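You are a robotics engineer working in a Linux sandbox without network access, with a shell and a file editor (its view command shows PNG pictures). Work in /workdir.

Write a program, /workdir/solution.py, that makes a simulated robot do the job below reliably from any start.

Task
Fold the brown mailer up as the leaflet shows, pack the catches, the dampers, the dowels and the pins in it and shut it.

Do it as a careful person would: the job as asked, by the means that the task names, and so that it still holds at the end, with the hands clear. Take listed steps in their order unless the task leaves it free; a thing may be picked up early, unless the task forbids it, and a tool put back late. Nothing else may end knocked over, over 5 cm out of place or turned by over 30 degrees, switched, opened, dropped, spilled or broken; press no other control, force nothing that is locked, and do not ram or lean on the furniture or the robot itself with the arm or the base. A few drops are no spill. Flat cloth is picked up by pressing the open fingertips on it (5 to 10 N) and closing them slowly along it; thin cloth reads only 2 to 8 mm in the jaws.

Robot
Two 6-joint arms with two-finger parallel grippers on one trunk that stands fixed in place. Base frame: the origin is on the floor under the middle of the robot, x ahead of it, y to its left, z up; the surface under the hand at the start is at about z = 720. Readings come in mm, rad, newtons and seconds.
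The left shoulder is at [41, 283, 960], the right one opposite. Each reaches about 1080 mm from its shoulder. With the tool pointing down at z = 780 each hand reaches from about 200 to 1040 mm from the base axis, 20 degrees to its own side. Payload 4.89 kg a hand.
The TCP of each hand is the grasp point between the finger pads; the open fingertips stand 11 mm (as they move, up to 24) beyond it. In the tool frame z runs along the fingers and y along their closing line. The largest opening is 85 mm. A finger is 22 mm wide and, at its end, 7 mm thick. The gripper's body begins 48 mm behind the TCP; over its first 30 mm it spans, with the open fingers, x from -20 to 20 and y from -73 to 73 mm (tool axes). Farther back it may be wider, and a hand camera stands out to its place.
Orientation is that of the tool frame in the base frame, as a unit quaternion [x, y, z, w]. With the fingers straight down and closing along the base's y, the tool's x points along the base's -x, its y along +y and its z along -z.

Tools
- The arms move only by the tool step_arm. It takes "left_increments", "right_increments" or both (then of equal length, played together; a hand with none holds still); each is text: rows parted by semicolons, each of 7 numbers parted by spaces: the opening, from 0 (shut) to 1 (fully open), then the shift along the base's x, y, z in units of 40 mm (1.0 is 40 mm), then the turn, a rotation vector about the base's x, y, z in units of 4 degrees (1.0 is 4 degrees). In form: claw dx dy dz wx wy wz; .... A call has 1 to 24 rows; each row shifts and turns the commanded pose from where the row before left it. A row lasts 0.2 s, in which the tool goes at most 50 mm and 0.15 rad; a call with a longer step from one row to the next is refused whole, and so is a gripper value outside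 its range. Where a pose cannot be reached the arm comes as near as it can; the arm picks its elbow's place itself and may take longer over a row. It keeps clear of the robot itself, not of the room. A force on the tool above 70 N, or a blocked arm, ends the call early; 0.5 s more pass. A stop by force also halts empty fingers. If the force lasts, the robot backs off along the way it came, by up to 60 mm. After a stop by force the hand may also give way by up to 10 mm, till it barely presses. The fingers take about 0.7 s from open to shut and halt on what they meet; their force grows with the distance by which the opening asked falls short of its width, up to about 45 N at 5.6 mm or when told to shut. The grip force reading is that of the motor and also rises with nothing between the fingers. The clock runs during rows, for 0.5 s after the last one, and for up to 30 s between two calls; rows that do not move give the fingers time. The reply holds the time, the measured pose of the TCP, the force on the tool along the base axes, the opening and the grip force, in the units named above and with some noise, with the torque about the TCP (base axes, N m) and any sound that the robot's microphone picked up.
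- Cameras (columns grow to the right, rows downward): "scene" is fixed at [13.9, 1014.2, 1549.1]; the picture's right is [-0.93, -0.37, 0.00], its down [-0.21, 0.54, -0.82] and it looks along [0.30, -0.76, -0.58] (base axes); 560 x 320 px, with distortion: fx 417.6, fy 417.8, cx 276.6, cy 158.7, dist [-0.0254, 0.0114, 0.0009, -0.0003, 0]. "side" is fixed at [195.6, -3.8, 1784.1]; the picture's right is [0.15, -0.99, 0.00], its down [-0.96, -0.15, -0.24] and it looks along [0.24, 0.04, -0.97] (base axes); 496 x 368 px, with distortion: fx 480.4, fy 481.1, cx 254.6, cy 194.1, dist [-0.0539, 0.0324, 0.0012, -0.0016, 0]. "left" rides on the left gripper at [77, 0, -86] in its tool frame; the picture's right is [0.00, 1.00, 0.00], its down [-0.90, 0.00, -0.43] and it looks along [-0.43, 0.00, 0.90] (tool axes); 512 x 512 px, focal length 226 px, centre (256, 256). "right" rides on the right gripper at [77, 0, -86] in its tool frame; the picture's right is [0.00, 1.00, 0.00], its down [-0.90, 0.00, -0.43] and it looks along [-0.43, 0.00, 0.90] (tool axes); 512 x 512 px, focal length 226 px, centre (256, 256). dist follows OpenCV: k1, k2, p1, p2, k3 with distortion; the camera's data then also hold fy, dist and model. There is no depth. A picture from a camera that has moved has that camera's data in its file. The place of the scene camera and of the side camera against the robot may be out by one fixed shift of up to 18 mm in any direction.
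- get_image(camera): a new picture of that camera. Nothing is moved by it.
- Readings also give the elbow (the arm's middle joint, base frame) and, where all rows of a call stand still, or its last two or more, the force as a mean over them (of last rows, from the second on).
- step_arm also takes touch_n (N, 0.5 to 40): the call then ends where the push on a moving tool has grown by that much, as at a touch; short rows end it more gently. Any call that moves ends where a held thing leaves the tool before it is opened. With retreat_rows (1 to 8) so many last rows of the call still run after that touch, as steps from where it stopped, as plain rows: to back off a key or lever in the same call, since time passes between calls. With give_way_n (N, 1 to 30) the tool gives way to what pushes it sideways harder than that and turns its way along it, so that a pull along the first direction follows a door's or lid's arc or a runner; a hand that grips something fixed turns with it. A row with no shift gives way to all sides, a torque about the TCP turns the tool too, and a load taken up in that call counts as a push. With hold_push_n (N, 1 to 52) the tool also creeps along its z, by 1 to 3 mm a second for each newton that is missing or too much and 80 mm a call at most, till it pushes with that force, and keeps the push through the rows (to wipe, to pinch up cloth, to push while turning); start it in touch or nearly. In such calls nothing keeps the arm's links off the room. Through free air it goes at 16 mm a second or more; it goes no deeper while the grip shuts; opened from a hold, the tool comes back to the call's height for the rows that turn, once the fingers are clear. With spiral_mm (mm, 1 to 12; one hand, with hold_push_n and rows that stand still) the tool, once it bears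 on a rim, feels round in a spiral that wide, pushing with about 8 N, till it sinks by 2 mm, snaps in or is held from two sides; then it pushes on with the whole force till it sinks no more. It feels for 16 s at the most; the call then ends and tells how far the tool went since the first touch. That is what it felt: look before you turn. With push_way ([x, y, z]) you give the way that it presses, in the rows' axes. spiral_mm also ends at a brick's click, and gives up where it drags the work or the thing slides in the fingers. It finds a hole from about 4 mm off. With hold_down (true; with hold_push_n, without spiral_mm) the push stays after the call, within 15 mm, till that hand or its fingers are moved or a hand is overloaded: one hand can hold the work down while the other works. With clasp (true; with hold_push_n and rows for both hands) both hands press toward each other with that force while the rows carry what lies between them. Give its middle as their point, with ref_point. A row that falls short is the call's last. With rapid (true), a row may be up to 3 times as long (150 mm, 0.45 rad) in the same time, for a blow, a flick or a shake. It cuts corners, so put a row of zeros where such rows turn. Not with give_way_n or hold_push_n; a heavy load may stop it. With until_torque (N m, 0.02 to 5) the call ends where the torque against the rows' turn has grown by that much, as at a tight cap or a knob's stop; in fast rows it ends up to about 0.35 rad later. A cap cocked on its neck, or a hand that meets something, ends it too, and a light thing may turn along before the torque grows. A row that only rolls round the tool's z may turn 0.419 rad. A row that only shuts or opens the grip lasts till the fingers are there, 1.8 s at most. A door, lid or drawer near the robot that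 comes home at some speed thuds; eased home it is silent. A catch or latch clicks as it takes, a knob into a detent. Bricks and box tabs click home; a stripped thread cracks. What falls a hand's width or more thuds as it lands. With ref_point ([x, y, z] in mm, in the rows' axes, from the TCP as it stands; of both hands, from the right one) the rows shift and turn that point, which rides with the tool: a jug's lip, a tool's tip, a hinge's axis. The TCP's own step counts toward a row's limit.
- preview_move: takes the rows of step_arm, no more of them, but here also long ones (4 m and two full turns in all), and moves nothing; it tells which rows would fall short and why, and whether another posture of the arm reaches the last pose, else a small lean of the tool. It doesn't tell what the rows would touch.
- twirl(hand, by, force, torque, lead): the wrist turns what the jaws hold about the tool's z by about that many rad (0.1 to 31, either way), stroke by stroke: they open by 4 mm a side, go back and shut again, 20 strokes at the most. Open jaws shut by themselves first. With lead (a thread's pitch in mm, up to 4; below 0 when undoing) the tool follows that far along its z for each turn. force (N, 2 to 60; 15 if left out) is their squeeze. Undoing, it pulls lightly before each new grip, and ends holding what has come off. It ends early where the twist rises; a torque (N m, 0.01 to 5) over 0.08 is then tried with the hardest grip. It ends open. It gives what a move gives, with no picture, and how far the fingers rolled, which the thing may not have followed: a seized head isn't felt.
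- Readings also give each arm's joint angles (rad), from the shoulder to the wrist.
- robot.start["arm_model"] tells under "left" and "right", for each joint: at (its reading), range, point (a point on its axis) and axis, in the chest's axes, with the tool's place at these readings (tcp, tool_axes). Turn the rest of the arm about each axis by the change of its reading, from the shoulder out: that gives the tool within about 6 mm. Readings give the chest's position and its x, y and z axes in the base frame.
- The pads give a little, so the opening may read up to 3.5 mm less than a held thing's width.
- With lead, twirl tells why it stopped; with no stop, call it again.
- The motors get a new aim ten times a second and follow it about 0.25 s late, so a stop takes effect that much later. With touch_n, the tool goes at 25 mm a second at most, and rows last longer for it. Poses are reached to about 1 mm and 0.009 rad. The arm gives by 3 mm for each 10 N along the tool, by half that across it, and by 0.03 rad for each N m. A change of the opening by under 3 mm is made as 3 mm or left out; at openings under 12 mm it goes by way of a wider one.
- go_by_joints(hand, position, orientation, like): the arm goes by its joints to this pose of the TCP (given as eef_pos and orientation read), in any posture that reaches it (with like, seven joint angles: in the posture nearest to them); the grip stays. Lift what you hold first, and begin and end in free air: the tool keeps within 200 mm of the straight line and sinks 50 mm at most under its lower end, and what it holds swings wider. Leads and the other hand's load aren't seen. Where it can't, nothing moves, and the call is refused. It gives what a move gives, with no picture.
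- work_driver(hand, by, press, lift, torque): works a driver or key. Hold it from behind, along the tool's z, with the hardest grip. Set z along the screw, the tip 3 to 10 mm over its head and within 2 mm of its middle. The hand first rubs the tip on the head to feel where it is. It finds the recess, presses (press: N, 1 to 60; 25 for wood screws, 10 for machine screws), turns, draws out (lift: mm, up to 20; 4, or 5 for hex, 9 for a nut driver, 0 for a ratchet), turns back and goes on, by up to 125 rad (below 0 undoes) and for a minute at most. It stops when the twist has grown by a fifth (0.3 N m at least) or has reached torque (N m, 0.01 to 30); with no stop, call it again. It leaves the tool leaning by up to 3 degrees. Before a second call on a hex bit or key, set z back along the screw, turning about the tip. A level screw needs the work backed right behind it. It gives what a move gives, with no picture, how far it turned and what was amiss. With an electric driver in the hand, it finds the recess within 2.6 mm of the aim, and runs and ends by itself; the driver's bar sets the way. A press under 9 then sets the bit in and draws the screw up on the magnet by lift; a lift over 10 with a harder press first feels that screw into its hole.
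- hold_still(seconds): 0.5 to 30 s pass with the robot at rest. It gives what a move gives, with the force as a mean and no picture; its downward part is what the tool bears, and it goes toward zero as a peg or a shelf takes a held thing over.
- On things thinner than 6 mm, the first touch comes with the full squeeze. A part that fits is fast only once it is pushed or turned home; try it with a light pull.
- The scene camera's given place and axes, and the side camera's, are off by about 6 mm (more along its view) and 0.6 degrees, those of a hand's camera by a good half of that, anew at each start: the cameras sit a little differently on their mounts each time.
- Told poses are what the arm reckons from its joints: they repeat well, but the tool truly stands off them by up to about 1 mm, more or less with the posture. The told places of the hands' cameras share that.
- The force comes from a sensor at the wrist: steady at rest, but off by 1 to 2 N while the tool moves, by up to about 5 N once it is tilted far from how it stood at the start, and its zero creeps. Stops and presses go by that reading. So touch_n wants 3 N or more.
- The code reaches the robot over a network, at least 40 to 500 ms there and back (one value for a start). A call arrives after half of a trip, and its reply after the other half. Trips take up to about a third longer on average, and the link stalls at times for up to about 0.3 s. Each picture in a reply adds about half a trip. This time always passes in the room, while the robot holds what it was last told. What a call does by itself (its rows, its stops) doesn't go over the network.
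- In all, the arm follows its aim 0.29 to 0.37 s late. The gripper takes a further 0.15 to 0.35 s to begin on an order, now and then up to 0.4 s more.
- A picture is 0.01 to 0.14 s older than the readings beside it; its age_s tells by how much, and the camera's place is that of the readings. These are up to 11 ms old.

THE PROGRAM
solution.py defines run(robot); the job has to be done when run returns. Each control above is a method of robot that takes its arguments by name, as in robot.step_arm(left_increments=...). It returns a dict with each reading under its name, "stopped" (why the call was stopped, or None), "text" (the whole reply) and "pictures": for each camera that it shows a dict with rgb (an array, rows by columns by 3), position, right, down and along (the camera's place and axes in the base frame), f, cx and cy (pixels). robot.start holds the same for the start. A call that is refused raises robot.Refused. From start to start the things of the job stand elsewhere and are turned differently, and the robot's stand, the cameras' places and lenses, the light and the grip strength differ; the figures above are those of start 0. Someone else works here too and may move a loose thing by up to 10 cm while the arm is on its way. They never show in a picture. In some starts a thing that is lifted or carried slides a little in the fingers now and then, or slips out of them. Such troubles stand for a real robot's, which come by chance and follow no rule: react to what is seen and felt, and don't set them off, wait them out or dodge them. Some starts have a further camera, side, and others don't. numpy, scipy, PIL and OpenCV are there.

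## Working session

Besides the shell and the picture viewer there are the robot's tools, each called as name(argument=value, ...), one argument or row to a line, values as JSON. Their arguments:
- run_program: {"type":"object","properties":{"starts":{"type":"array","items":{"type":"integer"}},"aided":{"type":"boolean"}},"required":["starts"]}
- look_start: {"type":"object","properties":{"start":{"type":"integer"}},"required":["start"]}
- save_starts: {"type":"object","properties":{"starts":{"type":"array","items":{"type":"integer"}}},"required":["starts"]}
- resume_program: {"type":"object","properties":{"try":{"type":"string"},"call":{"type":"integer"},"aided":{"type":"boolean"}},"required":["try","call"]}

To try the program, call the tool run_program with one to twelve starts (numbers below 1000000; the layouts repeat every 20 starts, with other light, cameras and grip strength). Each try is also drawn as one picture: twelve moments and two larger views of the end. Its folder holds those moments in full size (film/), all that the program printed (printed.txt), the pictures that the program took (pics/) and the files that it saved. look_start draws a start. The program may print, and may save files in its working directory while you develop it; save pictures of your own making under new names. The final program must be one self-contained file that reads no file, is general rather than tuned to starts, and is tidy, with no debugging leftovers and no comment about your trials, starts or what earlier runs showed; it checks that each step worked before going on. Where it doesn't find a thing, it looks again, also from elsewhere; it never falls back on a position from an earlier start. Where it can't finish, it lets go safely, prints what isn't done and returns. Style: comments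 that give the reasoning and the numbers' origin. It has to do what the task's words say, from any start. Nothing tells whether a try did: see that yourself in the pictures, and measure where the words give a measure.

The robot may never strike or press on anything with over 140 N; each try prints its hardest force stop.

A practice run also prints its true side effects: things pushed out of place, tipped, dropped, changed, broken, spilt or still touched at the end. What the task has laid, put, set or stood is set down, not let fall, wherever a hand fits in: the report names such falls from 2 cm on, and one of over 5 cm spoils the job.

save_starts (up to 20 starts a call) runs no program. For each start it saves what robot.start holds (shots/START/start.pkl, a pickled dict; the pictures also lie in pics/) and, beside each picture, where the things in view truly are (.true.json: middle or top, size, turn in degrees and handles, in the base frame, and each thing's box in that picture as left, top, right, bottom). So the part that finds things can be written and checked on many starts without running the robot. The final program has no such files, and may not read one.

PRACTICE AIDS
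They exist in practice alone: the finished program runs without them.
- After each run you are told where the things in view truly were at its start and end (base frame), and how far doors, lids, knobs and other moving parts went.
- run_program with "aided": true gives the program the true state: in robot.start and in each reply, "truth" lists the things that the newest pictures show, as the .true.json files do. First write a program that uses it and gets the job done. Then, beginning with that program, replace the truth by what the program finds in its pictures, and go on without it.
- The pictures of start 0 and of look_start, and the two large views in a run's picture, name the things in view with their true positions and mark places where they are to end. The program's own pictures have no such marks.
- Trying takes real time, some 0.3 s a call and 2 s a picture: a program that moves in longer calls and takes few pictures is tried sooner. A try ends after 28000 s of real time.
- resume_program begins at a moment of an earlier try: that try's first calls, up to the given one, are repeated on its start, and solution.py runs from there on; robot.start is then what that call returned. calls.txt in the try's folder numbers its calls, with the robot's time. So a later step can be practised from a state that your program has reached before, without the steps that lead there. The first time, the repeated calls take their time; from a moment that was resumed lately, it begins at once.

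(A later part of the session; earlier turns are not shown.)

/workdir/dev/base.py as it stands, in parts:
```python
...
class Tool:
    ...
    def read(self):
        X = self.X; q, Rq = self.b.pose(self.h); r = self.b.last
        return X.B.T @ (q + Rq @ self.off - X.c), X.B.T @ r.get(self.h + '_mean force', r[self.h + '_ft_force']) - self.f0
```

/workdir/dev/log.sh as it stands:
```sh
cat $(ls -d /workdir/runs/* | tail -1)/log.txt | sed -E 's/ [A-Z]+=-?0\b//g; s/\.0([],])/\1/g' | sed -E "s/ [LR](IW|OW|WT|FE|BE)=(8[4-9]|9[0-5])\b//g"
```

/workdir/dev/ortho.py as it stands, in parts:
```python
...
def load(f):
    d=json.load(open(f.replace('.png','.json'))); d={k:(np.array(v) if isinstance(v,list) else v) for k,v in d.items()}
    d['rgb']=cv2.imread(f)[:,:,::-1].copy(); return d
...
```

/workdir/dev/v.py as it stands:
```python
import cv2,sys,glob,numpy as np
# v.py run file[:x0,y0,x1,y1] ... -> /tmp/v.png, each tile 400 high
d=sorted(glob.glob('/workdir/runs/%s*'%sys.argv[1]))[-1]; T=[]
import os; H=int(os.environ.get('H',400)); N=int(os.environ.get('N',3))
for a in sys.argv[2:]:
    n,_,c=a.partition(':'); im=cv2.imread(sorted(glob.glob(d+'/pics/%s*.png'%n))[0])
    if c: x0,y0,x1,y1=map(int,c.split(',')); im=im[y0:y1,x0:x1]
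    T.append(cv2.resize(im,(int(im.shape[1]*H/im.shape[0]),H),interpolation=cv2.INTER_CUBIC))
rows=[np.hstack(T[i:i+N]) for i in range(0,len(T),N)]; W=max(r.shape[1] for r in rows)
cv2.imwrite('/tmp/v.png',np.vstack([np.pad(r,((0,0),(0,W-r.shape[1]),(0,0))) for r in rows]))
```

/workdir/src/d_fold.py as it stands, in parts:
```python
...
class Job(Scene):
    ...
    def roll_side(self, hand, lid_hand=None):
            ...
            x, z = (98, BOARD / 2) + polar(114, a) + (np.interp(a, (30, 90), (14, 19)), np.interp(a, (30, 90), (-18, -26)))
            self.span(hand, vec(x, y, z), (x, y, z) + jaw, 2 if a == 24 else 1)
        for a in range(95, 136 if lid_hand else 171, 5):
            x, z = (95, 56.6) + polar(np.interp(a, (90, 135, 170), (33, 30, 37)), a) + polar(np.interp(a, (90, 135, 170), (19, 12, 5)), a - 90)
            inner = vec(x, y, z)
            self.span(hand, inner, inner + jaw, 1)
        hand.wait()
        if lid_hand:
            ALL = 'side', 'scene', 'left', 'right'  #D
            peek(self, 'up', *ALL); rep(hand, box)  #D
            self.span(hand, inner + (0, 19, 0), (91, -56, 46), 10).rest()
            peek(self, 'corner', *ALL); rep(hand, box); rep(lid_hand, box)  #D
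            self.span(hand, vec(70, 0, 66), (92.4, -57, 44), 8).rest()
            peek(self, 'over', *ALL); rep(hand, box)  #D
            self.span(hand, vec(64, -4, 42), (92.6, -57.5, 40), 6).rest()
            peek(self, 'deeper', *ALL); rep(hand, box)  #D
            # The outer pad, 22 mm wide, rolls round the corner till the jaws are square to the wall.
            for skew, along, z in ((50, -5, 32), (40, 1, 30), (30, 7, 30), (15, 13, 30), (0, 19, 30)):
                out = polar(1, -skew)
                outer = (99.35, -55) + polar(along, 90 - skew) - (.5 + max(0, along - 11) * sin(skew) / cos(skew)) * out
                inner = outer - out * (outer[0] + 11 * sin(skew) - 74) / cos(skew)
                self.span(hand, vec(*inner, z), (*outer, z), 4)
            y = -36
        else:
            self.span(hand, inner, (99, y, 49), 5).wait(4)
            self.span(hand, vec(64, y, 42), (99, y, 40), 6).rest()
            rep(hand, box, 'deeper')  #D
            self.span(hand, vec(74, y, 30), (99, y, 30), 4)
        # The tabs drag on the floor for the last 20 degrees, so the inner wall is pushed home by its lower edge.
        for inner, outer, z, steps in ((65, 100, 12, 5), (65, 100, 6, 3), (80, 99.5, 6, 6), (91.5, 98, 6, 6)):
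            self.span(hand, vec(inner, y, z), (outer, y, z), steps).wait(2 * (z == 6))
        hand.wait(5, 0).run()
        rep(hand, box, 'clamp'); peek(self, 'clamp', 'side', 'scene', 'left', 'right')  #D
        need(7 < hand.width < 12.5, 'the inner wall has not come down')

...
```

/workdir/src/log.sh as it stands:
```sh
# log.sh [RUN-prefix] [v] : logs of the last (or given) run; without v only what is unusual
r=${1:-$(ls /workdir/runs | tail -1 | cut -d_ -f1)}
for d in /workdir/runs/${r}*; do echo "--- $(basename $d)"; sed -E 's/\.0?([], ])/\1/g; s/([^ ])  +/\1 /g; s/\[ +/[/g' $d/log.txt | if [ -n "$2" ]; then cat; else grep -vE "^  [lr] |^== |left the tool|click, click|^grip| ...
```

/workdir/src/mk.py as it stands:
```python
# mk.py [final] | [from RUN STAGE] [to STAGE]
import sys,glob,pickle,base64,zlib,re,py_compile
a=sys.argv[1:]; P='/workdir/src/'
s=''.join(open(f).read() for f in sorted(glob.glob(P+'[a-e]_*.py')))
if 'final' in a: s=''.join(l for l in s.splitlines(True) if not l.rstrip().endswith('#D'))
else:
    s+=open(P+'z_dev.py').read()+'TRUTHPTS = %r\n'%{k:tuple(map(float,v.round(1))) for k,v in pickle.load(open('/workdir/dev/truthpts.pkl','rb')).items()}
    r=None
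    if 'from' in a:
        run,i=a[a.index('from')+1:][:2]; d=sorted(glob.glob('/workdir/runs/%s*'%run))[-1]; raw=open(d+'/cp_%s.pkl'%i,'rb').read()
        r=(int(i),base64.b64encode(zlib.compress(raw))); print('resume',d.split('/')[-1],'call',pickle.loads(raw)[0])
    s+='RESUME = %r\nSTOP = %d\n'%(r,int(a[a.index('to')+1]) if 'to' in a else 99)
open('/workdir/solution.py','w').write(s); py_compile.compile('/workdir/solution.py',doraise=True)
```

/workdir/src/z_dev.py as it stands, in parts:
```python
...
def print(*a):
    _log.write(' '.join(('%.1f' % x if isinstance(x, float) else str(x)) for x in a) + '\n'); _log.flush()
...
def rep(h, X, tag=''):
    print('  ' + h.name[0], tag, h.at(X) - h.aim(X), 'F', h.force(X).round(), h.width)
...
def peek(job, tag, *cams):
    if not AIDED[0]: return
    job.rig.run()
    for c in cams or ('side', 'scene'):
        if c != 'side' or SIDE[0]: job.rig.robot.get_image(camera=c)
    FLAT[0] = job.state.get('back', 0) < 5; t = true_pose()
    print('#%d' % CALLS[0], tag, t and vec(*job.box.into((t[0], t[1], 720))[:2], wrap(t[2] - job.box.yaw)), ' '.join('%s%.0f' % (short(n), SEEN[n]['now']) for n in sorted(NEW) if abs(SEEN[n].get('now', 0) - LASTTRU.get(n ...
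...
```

```bash
cd /workdir; sh src/log.sh "" v
```

```text
--- 057_start34
== 7 locking the right side at call 152
sag 58.9
  l lid [0.4 1.1 4.9] F [-1 -0 9] 2.9
#161 look [463.3 -0.9 -90.2] ag 0.96 [-0.1 1.3 -0.2] Fr65 Ba88 Lfe90 Lbe90 Lo44 Rfe87 Rbe87 Ro41 | BW88 LBE91 LFE93
#168 up [0.6 -1.3 -0.3] FW65 RBE92 RFE93 RIW12 ROW91 RWT31
  r [0.6 -0.4 0.1] F [3 1 1] 76.2
#173 corner [1.1 -0.3 0.3] FW87 RFE92 RIW10 RWT33
  r [0.4 -1.6 0.9] F [2 -3 3] 62.4
  l [0.7 1.1 4.8] F [-0 0 9] 2.9
#178 over [1.1 -0.3 0.3] FW86 RWT68
  r [0.4 -1.5 0.6] F [1 -2 2] 65.3
#183 deeper [1.1 -0.3 0.3] RIW21 RWT99
  r [0.2 -0.7 2.2] F [3 -3 6] 61.4
  r clamp [-0.2 -0.3 0.7] F [2 -0 3] 9.6
#190 clamp [-0.2 5.7 -0.3] BW90 FW82 RIW108 RWT72 TF-2
  l front wall [0.5 1.1 0.6] F [3 1 1] 3.2
NOTE #196 ['heard: click, click']
  r top [-1 0.2 8 ] F [-0 -2 21] 0.0
#199 look [463.9 -0.3 -90.2] ag 0.95 [0.4 0.9 0.2] | FW90 LOW40 RIW92
== 8 locking the left side at call 199
#204 look [464.4 -1.1 -90.4] ag 0.94 [1.1 1.6 0 ] | RWT87
  r front wall [-0.5 -0.4 0.4] F [-0 -1 3] 2.9
  l deeper [-0.7 1 1.8] F [-1 0 5] 34.9
  l clamp [-1.1 1.5 0.7] F [-1 -0 4] 9.3
#216 clamp [-0.5 -0.5 -0 ] LFE90 LIW102 LOW90 LWT78
NOTE #219 ['heard: click, click']
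  l top [0.4 0.3 7.5] F [1 -4 19] 0.0
#222 look [465.1 -0.2 -90.7] ag 0.93 [0.4 1.2 -0.2] | LIW89
== 9 packing the catches at call 222
```

```bash
cd /workdir; python3 - <<'E'
p='/workdir/src/d_fold.py'; s=open(p).read()
for t in ("            ALL = 'side', 'scene', 'left', 'right'  #D\n","            peek(self, 'up', *ALL); rep(hand, box)  #D\n","            peek(self, 'corner', *ALL); rep(hand, box); rep(lid_hand, box)  #D\n","            peek(self, 'over', *ALL); rep(hand, box)  #D\n"): s=s.replace(t,'')
s=s.replace("peek(self, 'deeper', *ALL)","peek(self, 'deeper')").replace("peek(self, 'clamp', 'side', 'scene', 'left', 'right')","peek(self, 'clamp')")
open(p,'w').write(s)
E
cat > src/log.sh <<'E'
# log.sh [RUN-prefix] [v|from-stage] : logs of the last (or given) run; without v only what is unusual
r=${1:-$(ls /workdir/runs | tail -1 | cut -d_ -f1)}
for d in /workdir/runs/${r}*; do echo "--- $(basename $d)"; sed -E 's/\.0?([], ])/\1/g; s/([^ ])  +/\1 /g; s/\[ +/[/g' $d/log.txt | cut -c1-190 | if [ "$2" = v ]; then cat; elif [ -n "$2" ]; then sed -n "/^== $2 /,\$p"; else grep -vE "^  [lr] |^== |left the tool|click, click|^grip|^sag|^shows .* (1|0.[5-9])|touch|ag (0\.[89]|1)|^park|^stroke|^table|^bench| q (0\.[7-9]|1)|^\[.*\[\]"; fi; done
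E
python3 src/mk.py
```

```text
(no output)
```

run_program(
  starts=[21,23,27,29,32,35],
  aided=true,
)

```text
start 21: the program ran to its end; ended at 641 s after 269 calls; force stops 0; side effects: wr box right roll is still touched; picture: runs/058_start21/film.png
truly, at the start (base frame, mm): brown mailer middle [507.0, -3.0, 721.0], turned -88.0 degrees; catches middle [620.0, 397.0, 729.0], turned 134.0 degrees; brown mailer inside top [511.0, -3.0, 723.0], turned -88.0 degrees; dampers middle [739.0, 194.0, 729.0], turned -147.0 degrees; dowels middle [759.0, -211.0, 729.0], turned 106.0 degrees; pins middle [666.0, -372.0, 729.0], turned 55.0 degrees; brown mailer right lid wing middle [672.0, -105.0, 721.0], turned to 0.0 degrees (shut 90.0, open 0.0); brown mailer right back ear middle [591.0, -119.0, 721.0], turned to 0.0 degrees (shut 90.0, open 0.0); brown mailer right inner wall middle [512.0, -190.0, 721.0], turned to 0.0 degrees (shut 90.0, open 0.0); brown mailer right wall top middle [512.0, -159.0, 721.0], turned to 0.0 degrees (shut 90.0, open 0.0); brown mailer right outer wall middle [511.0, -129.0, 721.0], turned to -0.0 degrees (shut 90.0, open 0.0); brown mailer left back ear middle [584.0, 118.0, 721.0], turned to 0.0 degrees (shut 90.0, open 0.0); brown mailer left lid wing middle [666.0, 109.0, 721.0], turned to 0.0 degrees (shut 90.0, open 0.0); brown mailer lid middle [668.0, 2.0, 721.0], turned to -0.0 degrees (shut 90.0, open 0.0); brown mailer left inner wall middle [501.0, 184.0, 721.0], turned to 0.0 degrees (shut 90.0, open 0.0); brown mailer left wall top middle [502.0, 154.0, 721.0], turned to 0.0 degrees (shut 90.0, open 0.0)
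truly, at the end (base frame, mm): brown mailer middle [545.0, 3.0, 721.0], turned -90.0 degrees; catches middle [525.0, 39.0, 732.0], turned 89.0 degrees; brown mailer inside top [549.0, 3.0, 723.0], turned -90.0 degrees; dampers middle [570.0, 38.0, 732.0], turned -91.0 degrees; dowels middle [525.0, -36.0, 732.0], turned 89.0 degrees; pins middle [568.0, -38.0, 732.0], turned 90.0 degrees; brown mailer right wall top middle [545.0, -92.0, 777.0], turned to 86.3 degrees (shut 90.0, open 0.0); brown mailer right outer wall middle [545.0, -96.0, 749.0], turned to 89.5 degrees (shut 90.0, open 0.0); brown mailer right inner wall middle [545.0, -88.0, 750.0], turned to 92.9 degrees (shut 90.0, open 0.0); brown mailer right lid wing middle [580.0, -80.0, 830.0], turned to 103.5 degrees (shut 90.0, open 0.0); brown mailer tuck flap middle [580.0, 3.0, 895.0], turned to 54.6 degrees (shut 90.0, open 0.0); brown mailer front wall middle [491.0, 3.0, 749.0], turned to 90.1 degrees (shut 90.0, open 0.0); brown mailer lid middle [600.0, 3.0, 829.0], turned to -0.0 degrees (shut 90.0, open 0.0); brown mailer back wall middle [599.0, 3.0, 749.0], turned to 89.9 degrees (shut 90.0, open 0.0); brown mailer left lid wing middle [580.0, 89.0, 830.0], turned to 92.3 degrees (shut 90.0, open 0.0); brown mailer left wall top middle [546.0, 98.0, 777.0], turned to 82.8 degrees (shut 90.0, open 0.0)
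truly, parts that move: brown mailer right lid wing turns from 90 (shut) to 0 (open) degrees: 0 at the start, 0 to 172 on the way, 103.5 at the end; brown mailer right back ear turns from 90 (shut) to 0 (open) degrees: 0 at the start, -0.1 to 140.6 on the way, 89.5 at the end; brown mailer right inner wall turns from 90 (shut) to 0 (open) degrees: 0 at the start, 0 to 109.8 on the way, 92.9 at the end; brown mailer right wall top turns from 90 (shut) to 0 (open) degrees: 0 at the start, 0 to 99.3 on the way, 86.3 at the end; brown mailer right outer wall turns from 90 (shut) to 0 (open) degrees: -0 at the start, -0.1 to 90.5 on the way, 89.5 at the end; brown mailer left back ear turns from 90 (shut) to 0 (open) degrees: 0 at the start, 0 to 140.2 on the way, 89.5 at the end; brown mailer left lid wing turns from 90 (shut) to 0 (open) degrees: 0 at the start, 0 to 167.7 on the way, 92.3 at the end; brown mailer lid turns from 90 (shut) to 0 (open) degrees: -0 at the start, -1.5 to 3.2 on the way, -0 at the end

start 23: the program ran to its end; ended at 757 s after 264 calls; force stops 0; side effects: none; picture: runs/058_start23/film.png
truly, at the start (base frame, mm): brown mailer middle [453.0, -140.0, 721.0], turned -45.0 degrees; catches middle [408.0, 297.0, 729.0], turned -27.0 degrees; brown mailer inside top [455.0, -137.0, 723.0], turned -45.0 degrees; dampers middle [530.0, 266.0, 729.0], turned 44.0 degrees; dowels middle [493.0, -481.0, 729.0], turned -1.0 degrees; pins middle [392.0, -318.0, 729.0], turned -58.0 degrees; brown mailer tuck flap middle [620.0, 29.0, 721.0], turned to -0.0 degrees (shut 90.0, open 0.0); brown mailer lid middle [567.0, -25.0, 721.0], turned to -0.0 degrees (shut 90.0, open 0.0); brown mailer left lid wing middle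 [491.0, 51.0, 721.0], turned to 0.0 degrees (shut 90.0, open 0.0); brown mailer right lid wing middle [643.0, -100.0, 721.0], turned to 0.0 degrees (shut 90.0, open 0.0); brown mailer right inner wall middle [585.0, -272.0, 721.0], turned to 0.0 degrees (shut 90.0, open 0.0); brown mailer right wall top middle [564.0, -250.0, 721.0], turned to 0.0 degrees (shut 90.0, open 0.0); brown mailer back wall middle [510.0, -82.0, 721.0], turned to -0.0 degrees (shut 90.0, open 0.0); brown mailer right front ear middle [480.0, -280.0, 721.0], turned to -0.0 degrees (shut 90.0, open 0.0); brown mailer right outer wall middle [542.0, -229.0, 721.0], turned to -0.0 degrees (shut 90.0, open 0.0); brown mailer left back ear middle [425.0, 1.0, 721.0], turned to 0.0 degrees (shut 90.0, open 0.0)
truly, at the end (base frame, mm): brown mailer middle [467.0, 5.0, 721.0], turned -90.0 degrees; brown mailer right wall top middle [466.0, -90.0, 777.0], turned to 87.8 degrees (shut 90.0, open 0.0); brown mailer left wall top middle [467.0, 100.0, 777.0], turned to 81.1 degrees (shut 90.0, open 0.0); brown mailer right outer wall middle [466.0, -93.0, 749.0], turned to 89.5 degrees (shut 90.0, open 0.0); brown mailer left outer wall middle [467.0, 104.0, 749.0], turned to 89.6 degrees (shut 90.0, open 0.0); brown mailer right inner wall middle [466.0, -86.0, 750.0], turned to 91.4 degrees (shut 90.0, open 0.0); brown mailer left inner wall middle [467.0, 97.0, 751.0], turned to 98.0 degrees (shut 90.0, open 0.0); brown mailer right lid wing middle [466.0, -77.0, 756.0], turned to 103.3 degrees (shut 90.0, open 0.0); brown mailer left lid wing middle [467.0, 91.0, 755.0], turned to 94.3 degrees (shut 90.0, open 0.0); brown mailer back wall middle [520.0, 5.0, 749.0], turned to 91.3 degrees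 (shut 90.0, open 0.0); brown mailer lid middle [467.0, 5.0, 775.0], turned to 89.9 degrees (shut 90.0, open 0.0); brown mailer tuck flap middle [415.0, 5.0, 750.0], turned to 89.7 degrees (shut 90.0, open 0.0); brown mailer front wall middle [412.0, 5.0, 749.0], turned to 89.1 degrees (shut 90.0, open 0.0); mailer leaflet middle [849.0, -164.0, 853.0], turned -94.0 degrees
truly, parts that move: brown mailer tuck flap turns from 90 (shut) to 0 (open) degrees: -0 at the start, -1.3 to 113.4 on the way, 89.7 at the end; brown mailer lid turns from 90 (shut) to 0 (open) degrees: -0 at the start, -1.7 to 89.9 on the way, 89.9 at the end; brown mailer left lid wing turns from 90 (shut) to 0 (open) degrees: 0 at the start, 0 to 168.2 on the way, 94.3 at the end; brown mailer right lid wing turns from 90 (shut) to 0 (open) degrees: 0 at the start, 0 to 172 on the way, 103.3 at the end; brown mailer right inner wall turns from 90 (shut) to 0 (open) degrees: 0 at the start, 0 to 107.9 on the way, 91.4 at the end; brown mailer right wall top turns from 90 (shut) to 0 (open) degrees: 0 at the start, 0 to 99.2 on the way, 87.8 at the end; brown mailer back wall turns from 90 (shut) to 0 (open) degrees: -0 at the start, -0 to 134.7 on the way, 91.3 at the end; brown mailer right front ear turns from 90 (shut) to 0 (open) degrees: -0 at the start, -0.3 to 161.7 on the way, 90 at the end

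start 27: the program ran to its end; ended at 721 s after 281 calls; force stops 0; side effects: none; picture: runs/058_start27/film.png
truly, at the start (base frame, mm): brown mailer middle [662.0, 110.0, 721.0], turned 97.0 degrees; catches middle [530.0, 300.0, 729.0], turned -40.0 degrees; brown mailer inside top [658.0, 109.0, 723.0], turned 97.0 degrees; dampers middle [633.0, 408.0, 729.0], turned 88.0 degrees; dowels middle [827.0, -225.0, 729.0], turned 100.0 degrees; pins middle [627.0, -274.0, 729.0], turned 107.0 degrees; brown mailer right inner wall middle [639.0, 296.0, 721.0], turned to 0.0 degrees (shut 90.0, open 0.0); brown mailer right wall top middle [642.0, 265.0, 721.0], turned to 0.0 degrees (shut 90.0, open 0.0); brown mailer right outer wall middle [646.0, 235.0, 721.0], turned to -0.0 degrees (shut 90.0, open 0.0); brown mailer right front ear middle [727.0, 237.0, 721.0], turned to -0.0 degrees (shut 90.0, open 0.0); brown mailer right back ear middle [568.0, 217.0, 721.0], turned to 0.0 degrees (shut 90.0, open 0.0); brown mailer right lid wing middle [487.0, 196.0, 721.0], turned to 0.0 degrees (shut 90.0, open 0.0); brown mailer front wall middle [742.0, 120.0, 721.0], turned to 0.0 degrees (shut 90.0, open 0.0); brown mailer back wall middle [581.0, 100.0, 721.0], turned to -0.0 degrees (shut 90.0, open 0.0); brown mailer left lid wing middle [514.0, -16.0, 721.0], turned to 0.0 degrees (shut 90.0, open 0.0); brown mailer left back ear middle [597.0, -18.0, 721.0], turned to 0.0 degrees (shut 90.0, open 0.0)
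truly, at the end (base frame, mm): brown mailer middle [598.0, -3.0, 721.0], turned -90.0 degrees; catches middle [580.0, 33.0, 732.0], turned -91.0 degrees; brown mailer inside top [602.0, -3.0, 723.0], turned -90.0 degrees; dampers middle [622.0, 31.0, 732.0], turned 90.0 degrees; dowels middle [827.0, -225.0, 729.0], turned 100.0 degrees; pins middle [707.0, -337.0, 729.0], turned 91.0 degrees; brown mailer left lid wing middle [653.0, 104.0, 830.0], turned to 0.1 degrees (shut 90.0, open 0.0); brown mailer left wall top middle [598.0, 92.0, 777.0], turned to 81.6 degrees (shut 90.0, open 0.0); brown mailer tuck flap middle [654.0, -3.0, 905.0], turned to -1.3 degrees (shut 90.0, open 0.0); brown mailer left outer wall middle [598.0, 96.0, 749.0], turned to 89.5 degrees (shut 90.0, open 0.0); brown mailer left inner wall middle [598.0, 89.0, 750.0], turned to 97.6 degrees (shut 90.0, open 0.0); brown mailer lid middle [653.0, -3.0, 829.0], turned to 0.5 degrees (shut 90.0, open 0.0); brown mailer back wall middle [652.0, -3.0, 749.0], turned to 89.3 degrees (shut 90.0, open 0.0); brown mailer front wall middle [544.0, -3.0, 749.0], turned to 89.9 degrees (shut 90.0, open 0.0); brown mailer right lid wing middle [653.0, -110.0, 830.0], turned to 0.1 degrees (shut 90.0, open 0.0); brown mailer right wall top middle [598.0, -98.0, 777.0], turned to 87.8 degrees (shut 90.0, open 0.0)
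truly, parts that move: brown mailer right inner wall turns from 90 (shut) to 0 (open) degrees: 0 at the start, 0 to 109.4 on the way, 91.5 at the end; brown mailer right wall top turns from 90 (shut) to 0 (open) degrees: 0 at the start, -0.4 to 99.2 on the way, 87.8 at the end; brown mailer right outer wall turns from 90 (shut) to 0 (open) degrees: -0 at the start, -0.3 to 90.5 on the way, 89.5 at the end; brown mailer right front ear turns from 90 (shut) to 0 (open) degrees: -0 at the start, -0.2 to 162.2 on the way, 89.5 at the end; brown mailer right back ear turns from 90 (shut) to 0 (open) degrees: 0 at the start, -0.1 to 139.8 on the way, 89.5 at the end; brown mailer right lid wing turns from 90 (shut) to 0 (open) degrees: 0 at the start, 0 to 0.1 on the way, 0.1 at the end; brown mailer front wall turns from 90 (shut) to 0 (open) degrees: 0 at the start, -0.5 to 109.1 on the way, 89.9 at the end; brown mailer back wall turns from 90 (shut) to 0 (open) degrees: -0 at the start, -0 to 134.7 on the way, 89.3 at the end

start 29: the program ran to its end; ended at 606 s after 254 calls; force stops 0; side effects: none; picture: runs/058_start29/film.png
truly, at the start (base frame, mm): brown mailer middle [385.0, -43.0, 721.0], turned -94.0 degrees; catches middle [558.0, 136.0, 729.0], turned 49.0 degrees; brown mailer inside top [389.0, -43.0, 723.0], turned -94.0 degrees; dampers middle [386.0, 232.0, 729.0], turned -114.0 degrees; dowels middle [386.0, -354.0, 729.0], turned -52.0 degrees; pins middle [409.0, -479.0, 729.0], turned -21.0 degrees; brown mailer left lid wing middle [555.0, 52.0, 721.0], turned to 0.0 degrees (shut 90.0, open 0.0); brown mailer left back ear middle [474.0, 69.0, 721.0], turned to 0.0 degrees (shut 90.0, open 0.0); brown mailer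 left wall top middle [397.0, 113.0, 721.0], turned to 0.0 degrees (shut 90.0, open 0.0); brown mailer left inner wall middle [399.0, 144.0, 721.0], turned to 0.0 degrees (shut 90.0, open 0.0); brown mailer left outer wall middle [395.0, 83.0, 721.0], turned to -0.0 degrees (shut 90.0, open 0.0); brown mailer lid middle [546.0, -55.0, 721.0], turned to -0.0 degrees (shut 90.0, open 0.0); brown mailer back wall middle [467.0, -49.0, 721.0], turned to -0.0 degrees (shut 90.0, open 0.0); brown mailer tuck flap middle [622.0, -60.0, 721.0], turned to -0.0 degrees (shut 90.0, open 0.0); brown mailer right lid wing middle [539.0, -162.0, 721.0], turned to 0.0 degrees (shut 90.0, open 0.0); brown mailer right back ear middle [457.0, -167.0, 721.0], turned to 0.0 degrees (shut 90.0, open 0.0)
truly, at the end (base frame, mm): brown mailer middle [457.0, -2.0, 721.0], turned -90.0 degrees; catches middle [438.0, 33.0, 732.0], turned 90.0 degrees; brown mailer inside top [461.0, -2.0, 723.0], turned -90.0 degrees; dampers middle [481.0, 31.0, 732.0], turned -90.0 degrees; dowels middle [511.0, -404.0, 729.0], turned -90.0 degrees; pins middle [409.0, -479.0, 729.0], turned -21.0 degrees; brown mailer tuck flap middle [512.0, -2.0, 905.0], turned to -1.3 degrees (shut 90.0, open 0.0); brown mailer right lid wing middle [512.0, -109.0, 830.0], turned to 0.1 degrees (shut 90.0, open 0.0); brown mailer left lid wing middle [511.0, 105.0, 830.0], turned to 0.1 degrees (shut 90.0, open 0.0); brown mailer right wall top middle [457.0, -97.0, 777.0], turned to 88.6 degrees (shut 90.0, open 0.0); brown mailer lid middle [512.0, -2.0, 829.0], turned to 0.7 degrees (shut 90.0, open 0.0); brown mailer left wall top middle [457.0, 93.0, 777.0], turned to 88.4 degrees (shut 90.0, open 0.0); brown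 mailer right outer wall middle [457.0, -101.0, 749.0], turned to 89.5 degrees (shut 90.0, open 0.0); brown mailer right inner wall middle [457.0, -94.0, 750.0], turned to 90.6 degrees (shut 90.0, open 0.0); brown mailer left outer wall middle [457.0, 96.0, 749.0], turned to 89.5 degrees (shut 90.0, open 0.0); brown mailer left inner wall middle [457.0, 89.0, 750.0], turned to 90.8 degrees (shut 90.0, open 0.0)
truly, parts that move: brown mailer left lid wing turns from 90 (shut) to 0 (open) degrees: 0 at the start, 0 to 0.2 on the way, 0.1 at the end; brown mailer left back ear turns from 90 (shut) to 0 (open) degrees: 0 at the start, 0 to 141.6 on the way, 89.5 at the end; brown mailer left wall top turns from 90 (shut) to 0 (open) degrees: 0 at the start, 0 to 99.4 on the way, 88.4 at the end; brown mailer left inner wall turns from 90 (shut) to 0 (open) degrees: 0 at the start, 0 to 109.8 on the way, 90.8 at the end; brown mailer left outer wall turns from 90 (shut) to 0 (open) degrees: -0 at the start, -0.2 to 90.5 on the way, 89.5 at the end; brown mailer lid turns from 90 (shut) to 0 (open) degrees: -0 at the start, -0.3 to 4 on the way, 0.7 at the end; brown mailer back wall turns from 90 (shut) to 0 (open) degrees: -0 at the start, -0 to 134.7 on the way, 89.3 at the end; brown mailer tuck flap turns from 90 (shut) to 0 (open) degrees: -0 at the start, -1.5 to -0 on the way, -1.3 at the end

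start 32: the program ran to its end; ended at 682 s after 269 calls; force stops 0; side effects: wr box right roll is still touched; picture: runs/058_start32/film.png
truly, at the start (base frame, mm): brown mailer middle [611.0, -15.0, 721.0], turned -150.0 degrees; catches middle [594.0, 239.0, 729.0], turned -106.0 degrees; brown mailer inside top [613.0, -19.0, 723.0], turned -150.0 degrees; dampers middle [602.0, 359.0, 729.0], turned 73.0 degrees; dowels middle [710.0, -419.0, 729.0], turned -111.0 degrees; pins middle [501.0, -247.0, 729.0], turned 111.0 degrees; brown mailer tuck flap middle [729.0, -222.0, 721.0], turned to -0.0 degrees (shut 90.0, open 0.0); brown mailer left front ear middle [675.0, 113.0, 721.0], turned to -0.0 degrees (shut 90.0, open 0.0); brown mailer front wall middle [571.0, 55.0, 721.0], turned to 0.0 degrees (shut 90.0, open 0.0); brown mailer lid middle [691.0, -155.0, 721.0], turned to -0.0 degrees (shut 90.0, open 0.0); brown mailer right lid wing middle [599.0, -209.0, 721.0], turned to 0.0 degrees (shut 90.0, open 0.0); brown mailer back wall middle [652.0, -86.0, 721.0], turned to -0.0 degrees (shut 90.0, open 0.0); brown mailer right back ear middle [548.0, -143.0, 721.0], turned to 0.0 degrees (shut 90.0, open 0.0); brown mailer left lid wing middle [785.0, -103.0, 721.0], turned to 0.0 degrees (shut 90.0, open 0.0); brown mailer left outer wall middle [721.0, 47.0, 721.0], turned to -0.0 degrees (shut 90.0, open 0.0); brown mailer right front ear middle [469.0, -4.0, 721.0], turned to -0.0 degrees (shut 90.0, open 0.0)
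truly, at the end (base frame, mm): brown mailer middle [599.0, 2.0, 721.0], turned -90.0 degrees; catches middle [579.0, 37.0, 732.0], turned -90.0 degrees; brown mailer inside top [603.0, 2.0, 723.0], turned -90.0 degrees; dampers middle [620.0, 35.0, 732.0], turned 90.0 degrees; dowels middle [581.0, -39.0, 732.0], turned -91.0 degrees; pins middle [621.0, -40.0, 732.0], turned 89.0 degrees; brown mailer right wall top middle [598.0, -94.0, 777.0], turned to 85.7 degrees (shut 90.0, open 0.0); brown mailer right outer wall middle [598.0, -97.0, 749.0], turned to 89.5 degrees (shut 90.0, open 0.0); brown mailer right inner wall middle [598.0, -90.0, 750.0], turned to 93.6 degrees (shut 90.0, open 0.0); brown mailer right lid wing middle [633.0, -81.0, 830.0], turned to 103.5 degrees (shut 90.0, open 0.0); brown mailer tuck flap middle [634.0, 1.0, 896.0], turned to 53.4 degrees (shut 90.0, open 0.0); brown mailer front wall middle [545.0, 2.0, 749.0], turned to 89.9 degrees (shut 90.0, open 0.0); brown mailer lid middle [653.0, 1.0, 829.0], turned to -0.2 degrees (shut 90.0, open 0.0); brown mailer back wall middle [653.0, 1.0, 749.0], turned to 90.0 degrees (shut 90.0, open 0.0); brown mailer left lid wing middle [633.0, 88.0, 830.0], turned to 91.7 degrees (shut 90.0, open 0.0); brown mailer left wall top middle [599.0, 97.0, 777.0], turned to 87.2 degrees (shut 90.0, open 0.0)
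truly, parts that move: brown mailer tuck flap turns from 90 (shut) to 0 (open) degrees: -0 at the start, -2 to 72.4 on the way, 53.4 at the end; brown mailer left front ear turns from 90 (shut) to 0 (open) degrees: -0 at the start, -0.2 to 160.8 on the way, 89.5 at the end; brown mailer front wall turns from 90 (shut) to 0 (open) degrees: 0 at the start, -0.5 to 109 on the way, 89.9 at the end; brown mailer lid turns from 90 (shut) to 0 (open) degrees: -0 at the start, -1.3 to 2.5 on the way, -0.2 at the end; brown mailer right lid wing turns from 90 (shut) to 0 (open) degrees: 0 at the start, 0 to 172 on the way, 103.5 at the end; brown mailer back wall turns from 90 (shut) to 0 (open) degrees: -0 at the start, -0 to 134.6 on the way, 90 at the end; brown mailer right back ear turns from 90 (shut) to 0 (open) degrees: 0 at the start, -0.1 to 159.5 on the way, 89.5 at the end; brown mailer left lid wing turns from 90 (shut) to 0 (open) degrees: 0 at the start, 0 to 168.3 on the way, 91.7 at the end

start 35: the program ran to its end; ended at 752 s after 285 calls; force stops 0; side effects: none; picture: runs/058_start35/film.png
truly, at the start (base frame, mm): brown mailer middle [435.0, 15.0, 721.0], turned -97.0 degrees; catches middle [493.0, 334.0, 729.0], turned -6.0 degrees; brown mailer inside top [439.0, 14.0, 723.0], turned -97.0 degrees; dampers middle [599.0, 290.0, 729.0], turned 107.0 degrees; dowels middle [502.0, -266.0, 729.0], turned 2.0 degrees; pins middle [390.0, -317.0, 729.0], turned -91.0 degrees; brown mailer left lid wing middle [609.0, 101.0, 721.0], turned to 0.0 degrees (shut 90.0, open 0.0); mailer leaflet middle [822.0, 33.0, 853.0], turned -80.0 degrees; brown mailer left back ear middle [529.0, 123.0, 721.0], turned to 0.0 degrees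 (shut 90.0, open 0.0); brown mailer left inner wall middle [457.0, 201.0, 721.0], turned to 0.0 degrees (shut 90.0, open 0.0); brown mailer left wall top middle [454.0, 170.0, 721.0], turned to 0.0 degrees (shut 90.0, open 0.0); brown mailer left outer wall middle [450.0, 140.0, 721.0], turned to -0.0 degrees (shut 90.0, open 0.0); brown mailer tuck flap middle [671.0, -14.0, 721.0], turned to -0.0 degrees (shut 90.0, open 0.0); brown mailer lid middle [595.0, -5.0, 721.0], turned to -0.0 degrees (shut 90.0, open 0.0); brown mailer right lid wing middle [583.0, -111.0, 721.0], turned to 0.0 degrees (shut 90.0, open 0.0); brown mailer back wall middle [516.0, 5.0, 721.0], turned to -0.0 degrees (shut 90.0, open 0.0)
truly, at the end (base frame, mm): brown mailer middle [459.0, -12.0, 721.0], turned -90.0 degrees; brown mailer right wall top middle [459.0, -107.0, 777.0], turned to 86.5 degrees (shut 90.0, open 0.0); brown mailer left wall top middle [459.0, 83.0, 777.0], turned to 84.4 degrees (shut 90.0, open 0.0); brown mailer right outer wall middle [459.0, -111.0, 749.0], turned to 89.5 degrees (shut 90.0, open 0.0); brown mailer left outer wall middle [460.0, 87.0, 749.0], turned to 89.5 degrees (shut 90.0, open 0.0); brown mailer right inner wall middle [459.0, -103.0, 750.0], turned to 92.7 degrees (shut 90.0, open 0.0); brown mailer left inner wall middle [459.0, 79.0, 750.0], turned to 94.8 degrees (shut 90.0, open 0.0); brown mailer left lid wing middle [459.0, 74.0, 756.0], turned to 93.7 degrees (shut 90.0, open 0.0); brown mailer right lid wing middle [459.0, -94.0, 756.0], turned to 103.3 degrees (shut 90.0, open 0.0); brown mailer back wall middle [513.0, -12.0, 749.0], turned to 91.3 degrees (shut 90.0, open 0.0); brown mailer lid middle [460.0, -12.0,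 776.0], turned to 89.6 degrees (shut 90.0, open 0.0); brown mailer tuck flap middle [408.0, -12.0, 751.0], turned to 90.0 degrees (shut 90.0, open 0.0); brown mailer front wall middle [405.0, -12.0, 749.0], turned to 89.1 degrees (shut 90.0, open 0.0); mailer leaflet middle [822.0, 33.0, 853.0], turned -80.0 degrees
truly, parts that move: brown mailer left lid wing turns from 90 (shut) to 0 (open) degrees: 0 at the start, 0 to 168.4 on the way, 93.7 at the end; brown mailer left back ear turns from 90 (shut) to 0 (open) degrees: 0 at the start, 0 to 140.1 on the way, 89.5 at the end; brown mailer left inner wall turns from 90 (shut) to 0 (open) degrees: 0 at the start, 0 to 108.7 on the way, 94.8 at the end; brown mailer left wall top turns from 90 (shut) to 0 (open) degrees: 0 at the start, 0 to 99.4 on the way, 84.4 at the end; brown mailer left outer wall turns from 90 (shut) to 0 (open) degrees: -0 at the start, -0.3 to 90.5 on the way, 89.5 at the end; brown mailer tuck flap turns from 90 (shut) to 0 (open) degrees: -0 at the start, -2.6 to 110.7 on the way, 90 at the end; brown mailer lid turns from 90 (shut) to 0 (open) degrees: -0 at the start, -1.7 to 89.6 on the way, 89.6 at the end; brown mailer right lid wing turns from 90 (shut) to 0 (open) degrees: 0 at the start, 0 to 172 on the way, 103.3 at the end
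```

```bash
cd /workdir; sh src/log.sh
```

```text
--- 058_start21
#122 deeper [-0.3 0.8 0.8] FW86 RBE90 RFE90 RIW22 ROW90 RWT99
#127 clamp [-1.2 2.7 0.4] FW82 RIW110 RWT70
#151 clamp [-0.2 0.5 0 ] LBE90 LFE90 LIW109 LOW90 LWT71
[-1.7 -0.9 12 ] 0
SNAG packing the dampers: did not get hold of the dampers.
#185 snag [-0.5 1.5 0.1] 
shows dampers 0.21
[-1.1 2.2 12 ] 0
[-0.4 -0 12 ] 0
[0 0.1 12 ] 0
NOTE #250 ['left hand out of reach, approached as far as the arm can: row 7 (row 7: joint 3 at its end (1 is at the shoulder); short by 25 mm and 0.105 rad)']
SNAG shutting the lid: a pose was out of reach.
#255 snag [0 0.7 0.7] 
NOTE #257 ['left hand out of reach, approached as far as the arm can: row 1 (row 1: joint 3 at its end (1 is at the shoulder); short by 8 mm and 0 rad)']
SNAG shutting the lid: a pose was out of reach.
#262 snag [0 0.7 0.7] 
NOTE #264 ['left hand out of reach, approached as far as the arm can: row 2 (row 2: joint 3 at its end (1 is at the shoulder); short by 14 mm and 0 rad)']
SNAG shutting the lid: a pose was out of reach.
#269 snag [0 0.7 0.7] 
Not done: shutting the lid
--- 058_start23
TIGHT #136 right 294.9
#142 deeper [0.5 0.8 0.4] FW86 RBE90 RFE90 RIW24 ROW90 RWT99
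#148 clamp [-0.4 3.7 -0 ] FW82 L1 RIW108 RWT72
#172 clamp [0.1 -0.8 0.3] LBE90 LFE90 LIW100 LOW90 LWT81
shows catches 0.45
[-0 0.1 12 ] 0
shows dampers 0.47
[0.4 -0.9 12 ] 0
[-0 0.2 12 ] 0
[0.3 1.2 12 ] 0
#252 bent [0 0.2 0.2] L10 TF111
#256 in [0 0.2 0.2] L65 TF113
The mailer is folded, packed and shut.
--- 058_start27
SNAG raising the right side: a side wall has not risen.
#117 snag [-0 0.4 -0.3] 
#124 look [598.9 -3.2 -91.2] ag 0.75 [0.2 0.9 -0.2] Rbe79 
SNAG raising the left side: a side wall has not risen.
#157 snag [0.4 0.4 0.1] 
#164 look [595.1 -0.9 -89 ] ag 0.75 [-0 1.1 -0 ] 
#191 deeper [1.2 -0.4 1.1] FW87 RBE90 RFE90 RIW23 ROW90 RWT99
#196 clamp [0.3 6.6 -0.1] FW82 RIW109 RWT71 TF-3
#220 clamp [1.4 0.4 -0.1] LBE90 LFE90 LIW99 LOW90 LWT82
[-0.4 -1.2 12 ] 0
[-0.5 -1.2 12 ] 0
NOTE #250 ['right hand out of reach, approached as far as the arm can: row 9 (row 9: joint 3 at its end (1 is at the shoulder); short by 6 mm and 0.017 rad)']
SNAG packing the dowels: a pose was out of reach.
#255 snag [0.7 -1.2 0.2] 
NOTE #263 ['right hand out of reach, approached as far as the arm can: row 9 (row 9: joint 3 at its end (1 is at the shoulder); short by 6 mm and 0.017 rad)']
SNAG packing the dowels: a pose was out of reach.
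#268 snag [0.4 -1.1 0.2] 
NOTE #276 ['right hand out of reach, approached as far as the arm can: row 9 (row 9: joint 3 at its end (1 is at the shoulder); short by 6 mm and 0.017 rad)']
SNAG packing the dowels: a pose was out of reach.
#281 snag [0.6 -1.1 0.2] 
Not done: packing the dowels
--- 058_start29
TIGHT #135 right 295.2
#142 deeper [-0.2 0.6 0.3] FW86 RBE90 RFE90 RIW29 ROW90 RWT99
#147 clamp [-0.7 3.6 -0.2] FW82 L2 RIW109 RWT71
#171 clamp [0.3 -0.4 -0.1] LBE90 LFE90 LIW110 LOW90 LWT70
[-0.3 -1 12 ] 0
shows dampers 0.19
SNAG packing the dampers: the dampers are not in the mailer.
#208 snag [-0.3 -0 -0 ] 
SNAG packing the dampers: cannot find the dampers.
#231 snag [-0.4 -0.6 -0 ] 
SNAG packing the dampers: cannot find the dampers.
#254 snag [-0.4 -0.4 -0 ] 
Not done: packing the dampers
--- 058_start32
#143 deeper [-0.1 0.1 0.3] FW86 RBE90 RFE90 RIW22 ROW90 RWT99
#148 clamp [-1.1 3.6 0.1] FW82 RIW110 RWT70
#172 clamp [0.4 -0.6 -0.2] LBE90 LFE90 LIW108 LOW90 LWT72
[-0.5 -0.5 12 ] 0
[0.1 -1.4 12 ] 0
[0.5 2.3 12 ] 0
[-1 0.3 12 ] 0
NOTE #250 ['left hand out of reach, approached as far as the arm can: row 5 (row 5: joint 3 at its end (1 is at the shoulder); short by 9 mm and 0.035 rad)']
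SNAG shutting the lid: a pose was out of reach.
#255 snag [-0.2 0.1 0.5] 
NOTE #257 ['left hand out of reach, approached as far as the arm can: row 2 (row 2: joint 3 at its end (1 is at the shoulder); short by 12 mm and 0 rad)']
SNAG shutting the lid: a pose was out of reach.
#262 snag [-0.2 1 0.2] 
NOTE #264 ['left hand out of reach, approached as far as the arm can: row 2 (row 2: joint 3 at its end (1 is at the shoulder); short by 13 mm and 0 rad)']
SNAG shutting the lid: a pose was out of reach.
#269 snag [-0.2 1 0.2] 
Not done: shutting the lid
--- 058_start35
#45 cage [434.7 16.8 -97.2] ag 0.75 [-2 -0.3 -0.4] 
TIGHT #136 right 281.8
TIGHT #137 right 290.3
#142 deeper [0.2 2.6 0.4] FW87 RBE90 RFE90 RIW31 ROW90 RWT99
#147 clamp [-0.8 5.5 -0.1] FW82 L2 RIW110 RWT70
#171 clamp [0.3 -0 0.3] LBE90 LFE90 LIW109 LOW90 LWT72
[0.7 0.3 12 ] 0
[0.5 -1.6 12 ] 0
[0.7 0.5 12 ] 0
SNAG packing the pins: lost the pins.
#226 snag [0.5 0.9 0.3] 
[-0.5 1.4 12 ] 0
#273 bent [0.4 0.8 0.6] L11 TF108
#277 in [0.4 0.8 0.6] L65 TF110
The mailer is folded, packed and shut.
```

```bash
cd /workdir; sh src/log.sh 058_start27 3 | sed -n '2,26p'; sh src/log.sh 058_start35 12 | head -16;  sh src/log.sh 058_start21 10 | head -12; python3 - <<'E'
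import pickle,numpy as np
s=pickle.load(open('shots/0/start.pkl','rb')); m=s['arm_model']['left']
for j in m['joints'] if isinstance(m,dict) and 'joints' in m else m.items(): print(j)
E
```

```text
== 3 the left ears at call 85
#91 look [587.1 -3.7 -90.7] ag 0.95 [-0.7 0 -0.4] Lfe85 Lbe85 | LBE80 LFE85
== 4 the right ears at call 91
#96 look [591.4 -3.9 -90 ] ag 0.97 [-0.1 0.4 -0 ] Fr67 
  l front wall [0.7 -0.1 2.5] F [2 -2 5] 2.8
#104 look [592 -2.4 -89.5] ag 0.98 [-0.2 0 -0.2] Rfe85 Rbe85 | RBE79 RFE86
== 5 raising the right side at call 104
#112 look [591.6 -3.2 -89.6] ag 0.98 [0 -0.4 0.3] 
SNAG raising the right side: a side wall has not risen.
#117 snag [-0 0.4 -0.3] 
#124 look [598.9 -3.2 -91.2] ag 0.75 [0.2 0.9 -0.2] Rbe79 
  l front wall [-0.1 -0.7 1.4] F [-0 -2 5] 2.8
#134 look [599.3 -0.9 -91 ] ag 0.95 [-0.4 0.4 0.1] Ro45 | ROW41
== 6 raising the left side at call 134
#139 look [603.7 -1.2 -91.8] ag 0.97 [-0.8 0.7 0.2] Fr67 
  r front wall [-1 -0.4 1.1] F [1 -2 2] 2.8
#144 look [587.6 -1.3 -90.7] ag 0.96 [-0.4 -0.4 -0.2] 
#152 look [587.6 -1.3 -90.7] ag 0.97 [-0.4 -0.4 -0.1] 
SNAG raising the left side: a side wall has not risen.
#157 snag [0.4 0.4 0.1] 
#164 look [595.1 -0.9 -89 ] ag 0.75 [-0 1.1 -0 ] 
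  r front wall [0 -0.4 2.1] F [1 -2 5] 3.2
#174 look [596.1 -2.8 -89.6] ag 0.96 [-0.3 0.2 -0.4] Lo41 | LOW41
== 7 locking the right side at call 174
sag 59.4
--- 058_start35
== 12 packing the pins at call 213
#216 pins [478.8 -419.1 -90.3] q 1.00 0.92 [1.9 2.2 9 0.3 0 ]
grip pins 52 19.0
NOTE #220 ['r11 (right hand): the held thing left the tool]
SNAG packing the pins: lost the pins.
#226 snag [0.5 0.9 0.3] 
#233 look [450.8 -10.8 -91.7] ag 0.96 [-0.6 -0.7 -0.3] 
#237 pins [465.2 -346.9 -92.2] q 0.94 0.92 [2 1.9 9 1.2 0 ]
grip pins 52 19.4
  r put [0.1 -0.6 -0.1] F [-0 -0 -1] 52.0
shows pins 0.99
[-0.5 1.4 12 ] 0
== 13 the wings and the flap at call 245
#248 look [451 -10.9 -91.7] ag 0.96 [-0.5 -0.6 -0.4] 
  l lid [-0.6 0.7 1.8] F [0 -0 4] 2.8
--- 058_start21
== 10 packing the dampers at call 172
#175 dampers [736.6 263.7 -90.1] q 0.73 0.94 [-1.3 1.4 9 0.1 0 ]
grip dampers 62.7 0.1
SNAG packing the dampers: did not get hold of the dampers.
#185 snag [-0.5 1.5 0.1] 
#192 look [536.5 -2.1 -92.2] ag 0.95 [0.1 -1 -0.2] 
#196 dampers [680.9 335.4 -90.6] q 0.86 0.94 [-0.7 1.1 9 0.6 0 ]
grip dampers 70 24.2
  l put [-0.6 0.6 0.2] F [-0 -1 -1] 70.0
shows dampers 0.21
[-1.1 2.2 12 ] 0
('at', [0.13631, 0.18274, 0.0, 1.78355, 1.96646, 1.57045, 0.13666])
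('range', [[-2.96706, 2.96706], [-1.65806, 1.95477], [0.0, 0.0], [0.03491, 2.86234], [-1.15192, 4.76475], [-2.96706, 2.96706], [-3.05433, 3.05433]])
('point', [[60.0, 420.0, 0.0], [41.2, 283.3, 0.0], [41.2, 283.3, 0.0], [135.6, 402.6, 417.9], [493.9, 353.4, 266.9], [476.7, 227.6, 266.9], [575.8, 213.9, 166.9]])
('axis', [[0.0, 0.0, -1.0], [0.1359, 0.9907, 0.0], [0.0, 0.0, 0.0], [0.1359, 0.9907, 0.0], [-0.1359, -0.9907, 0.0], [0.9907, -0.1359, 0.0002], [-0.0002, 0.0003, 1.0]])
('slides', [False, False, False, False, False, False, False])
('tcp', [575.8, 213.9, 24.9])
('tool_axes', [[-1.0, -0.0004, -0.0002], [-0.0004, 1.0, -0.0003], [0.0002, -0.0003, -1.0]])
```

```bash
cd /workdir; grep -n "" runs/058_start29/calls.txt | sed -n '198,204p' | cut -c1-100; ls runs/058_start29/pics | grep png | awk -F_ '$1>225 && $1<262' | tr '\n' ' '
```

```text
198:198 529.7 s step_arm
199:199 535.3 s step_arm
200:200 537.5 s step_arm
201:201 539.9 s step_arm
202:202 544.5 s step_arm
203:203 544.6 s get_image
204:204 544.8 s get_image
231_left.png 235_left.png 243_left.png 244_left.png 245_right.png 246_scene.png 247_side.png 248_scene.png 254_left.png 255_right.png 257_left.png 259_left.png 260_right.png 
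```

```bash
cd /workdir; rm -f /tmp/v.png; H=420 python3 dev/v.py 058_start29 243_left:60,0,460,420 254_left:60,0,460,420 255_right:60,0,460,420; python3 - <<'E'
import cv2,numpy as np
im=cv2.imread('/workdir/runs/058_start29/pics/243_left.png')[:,:,::-1]
print(im.shape)
E
```

```text
(512, 512, 3)
```

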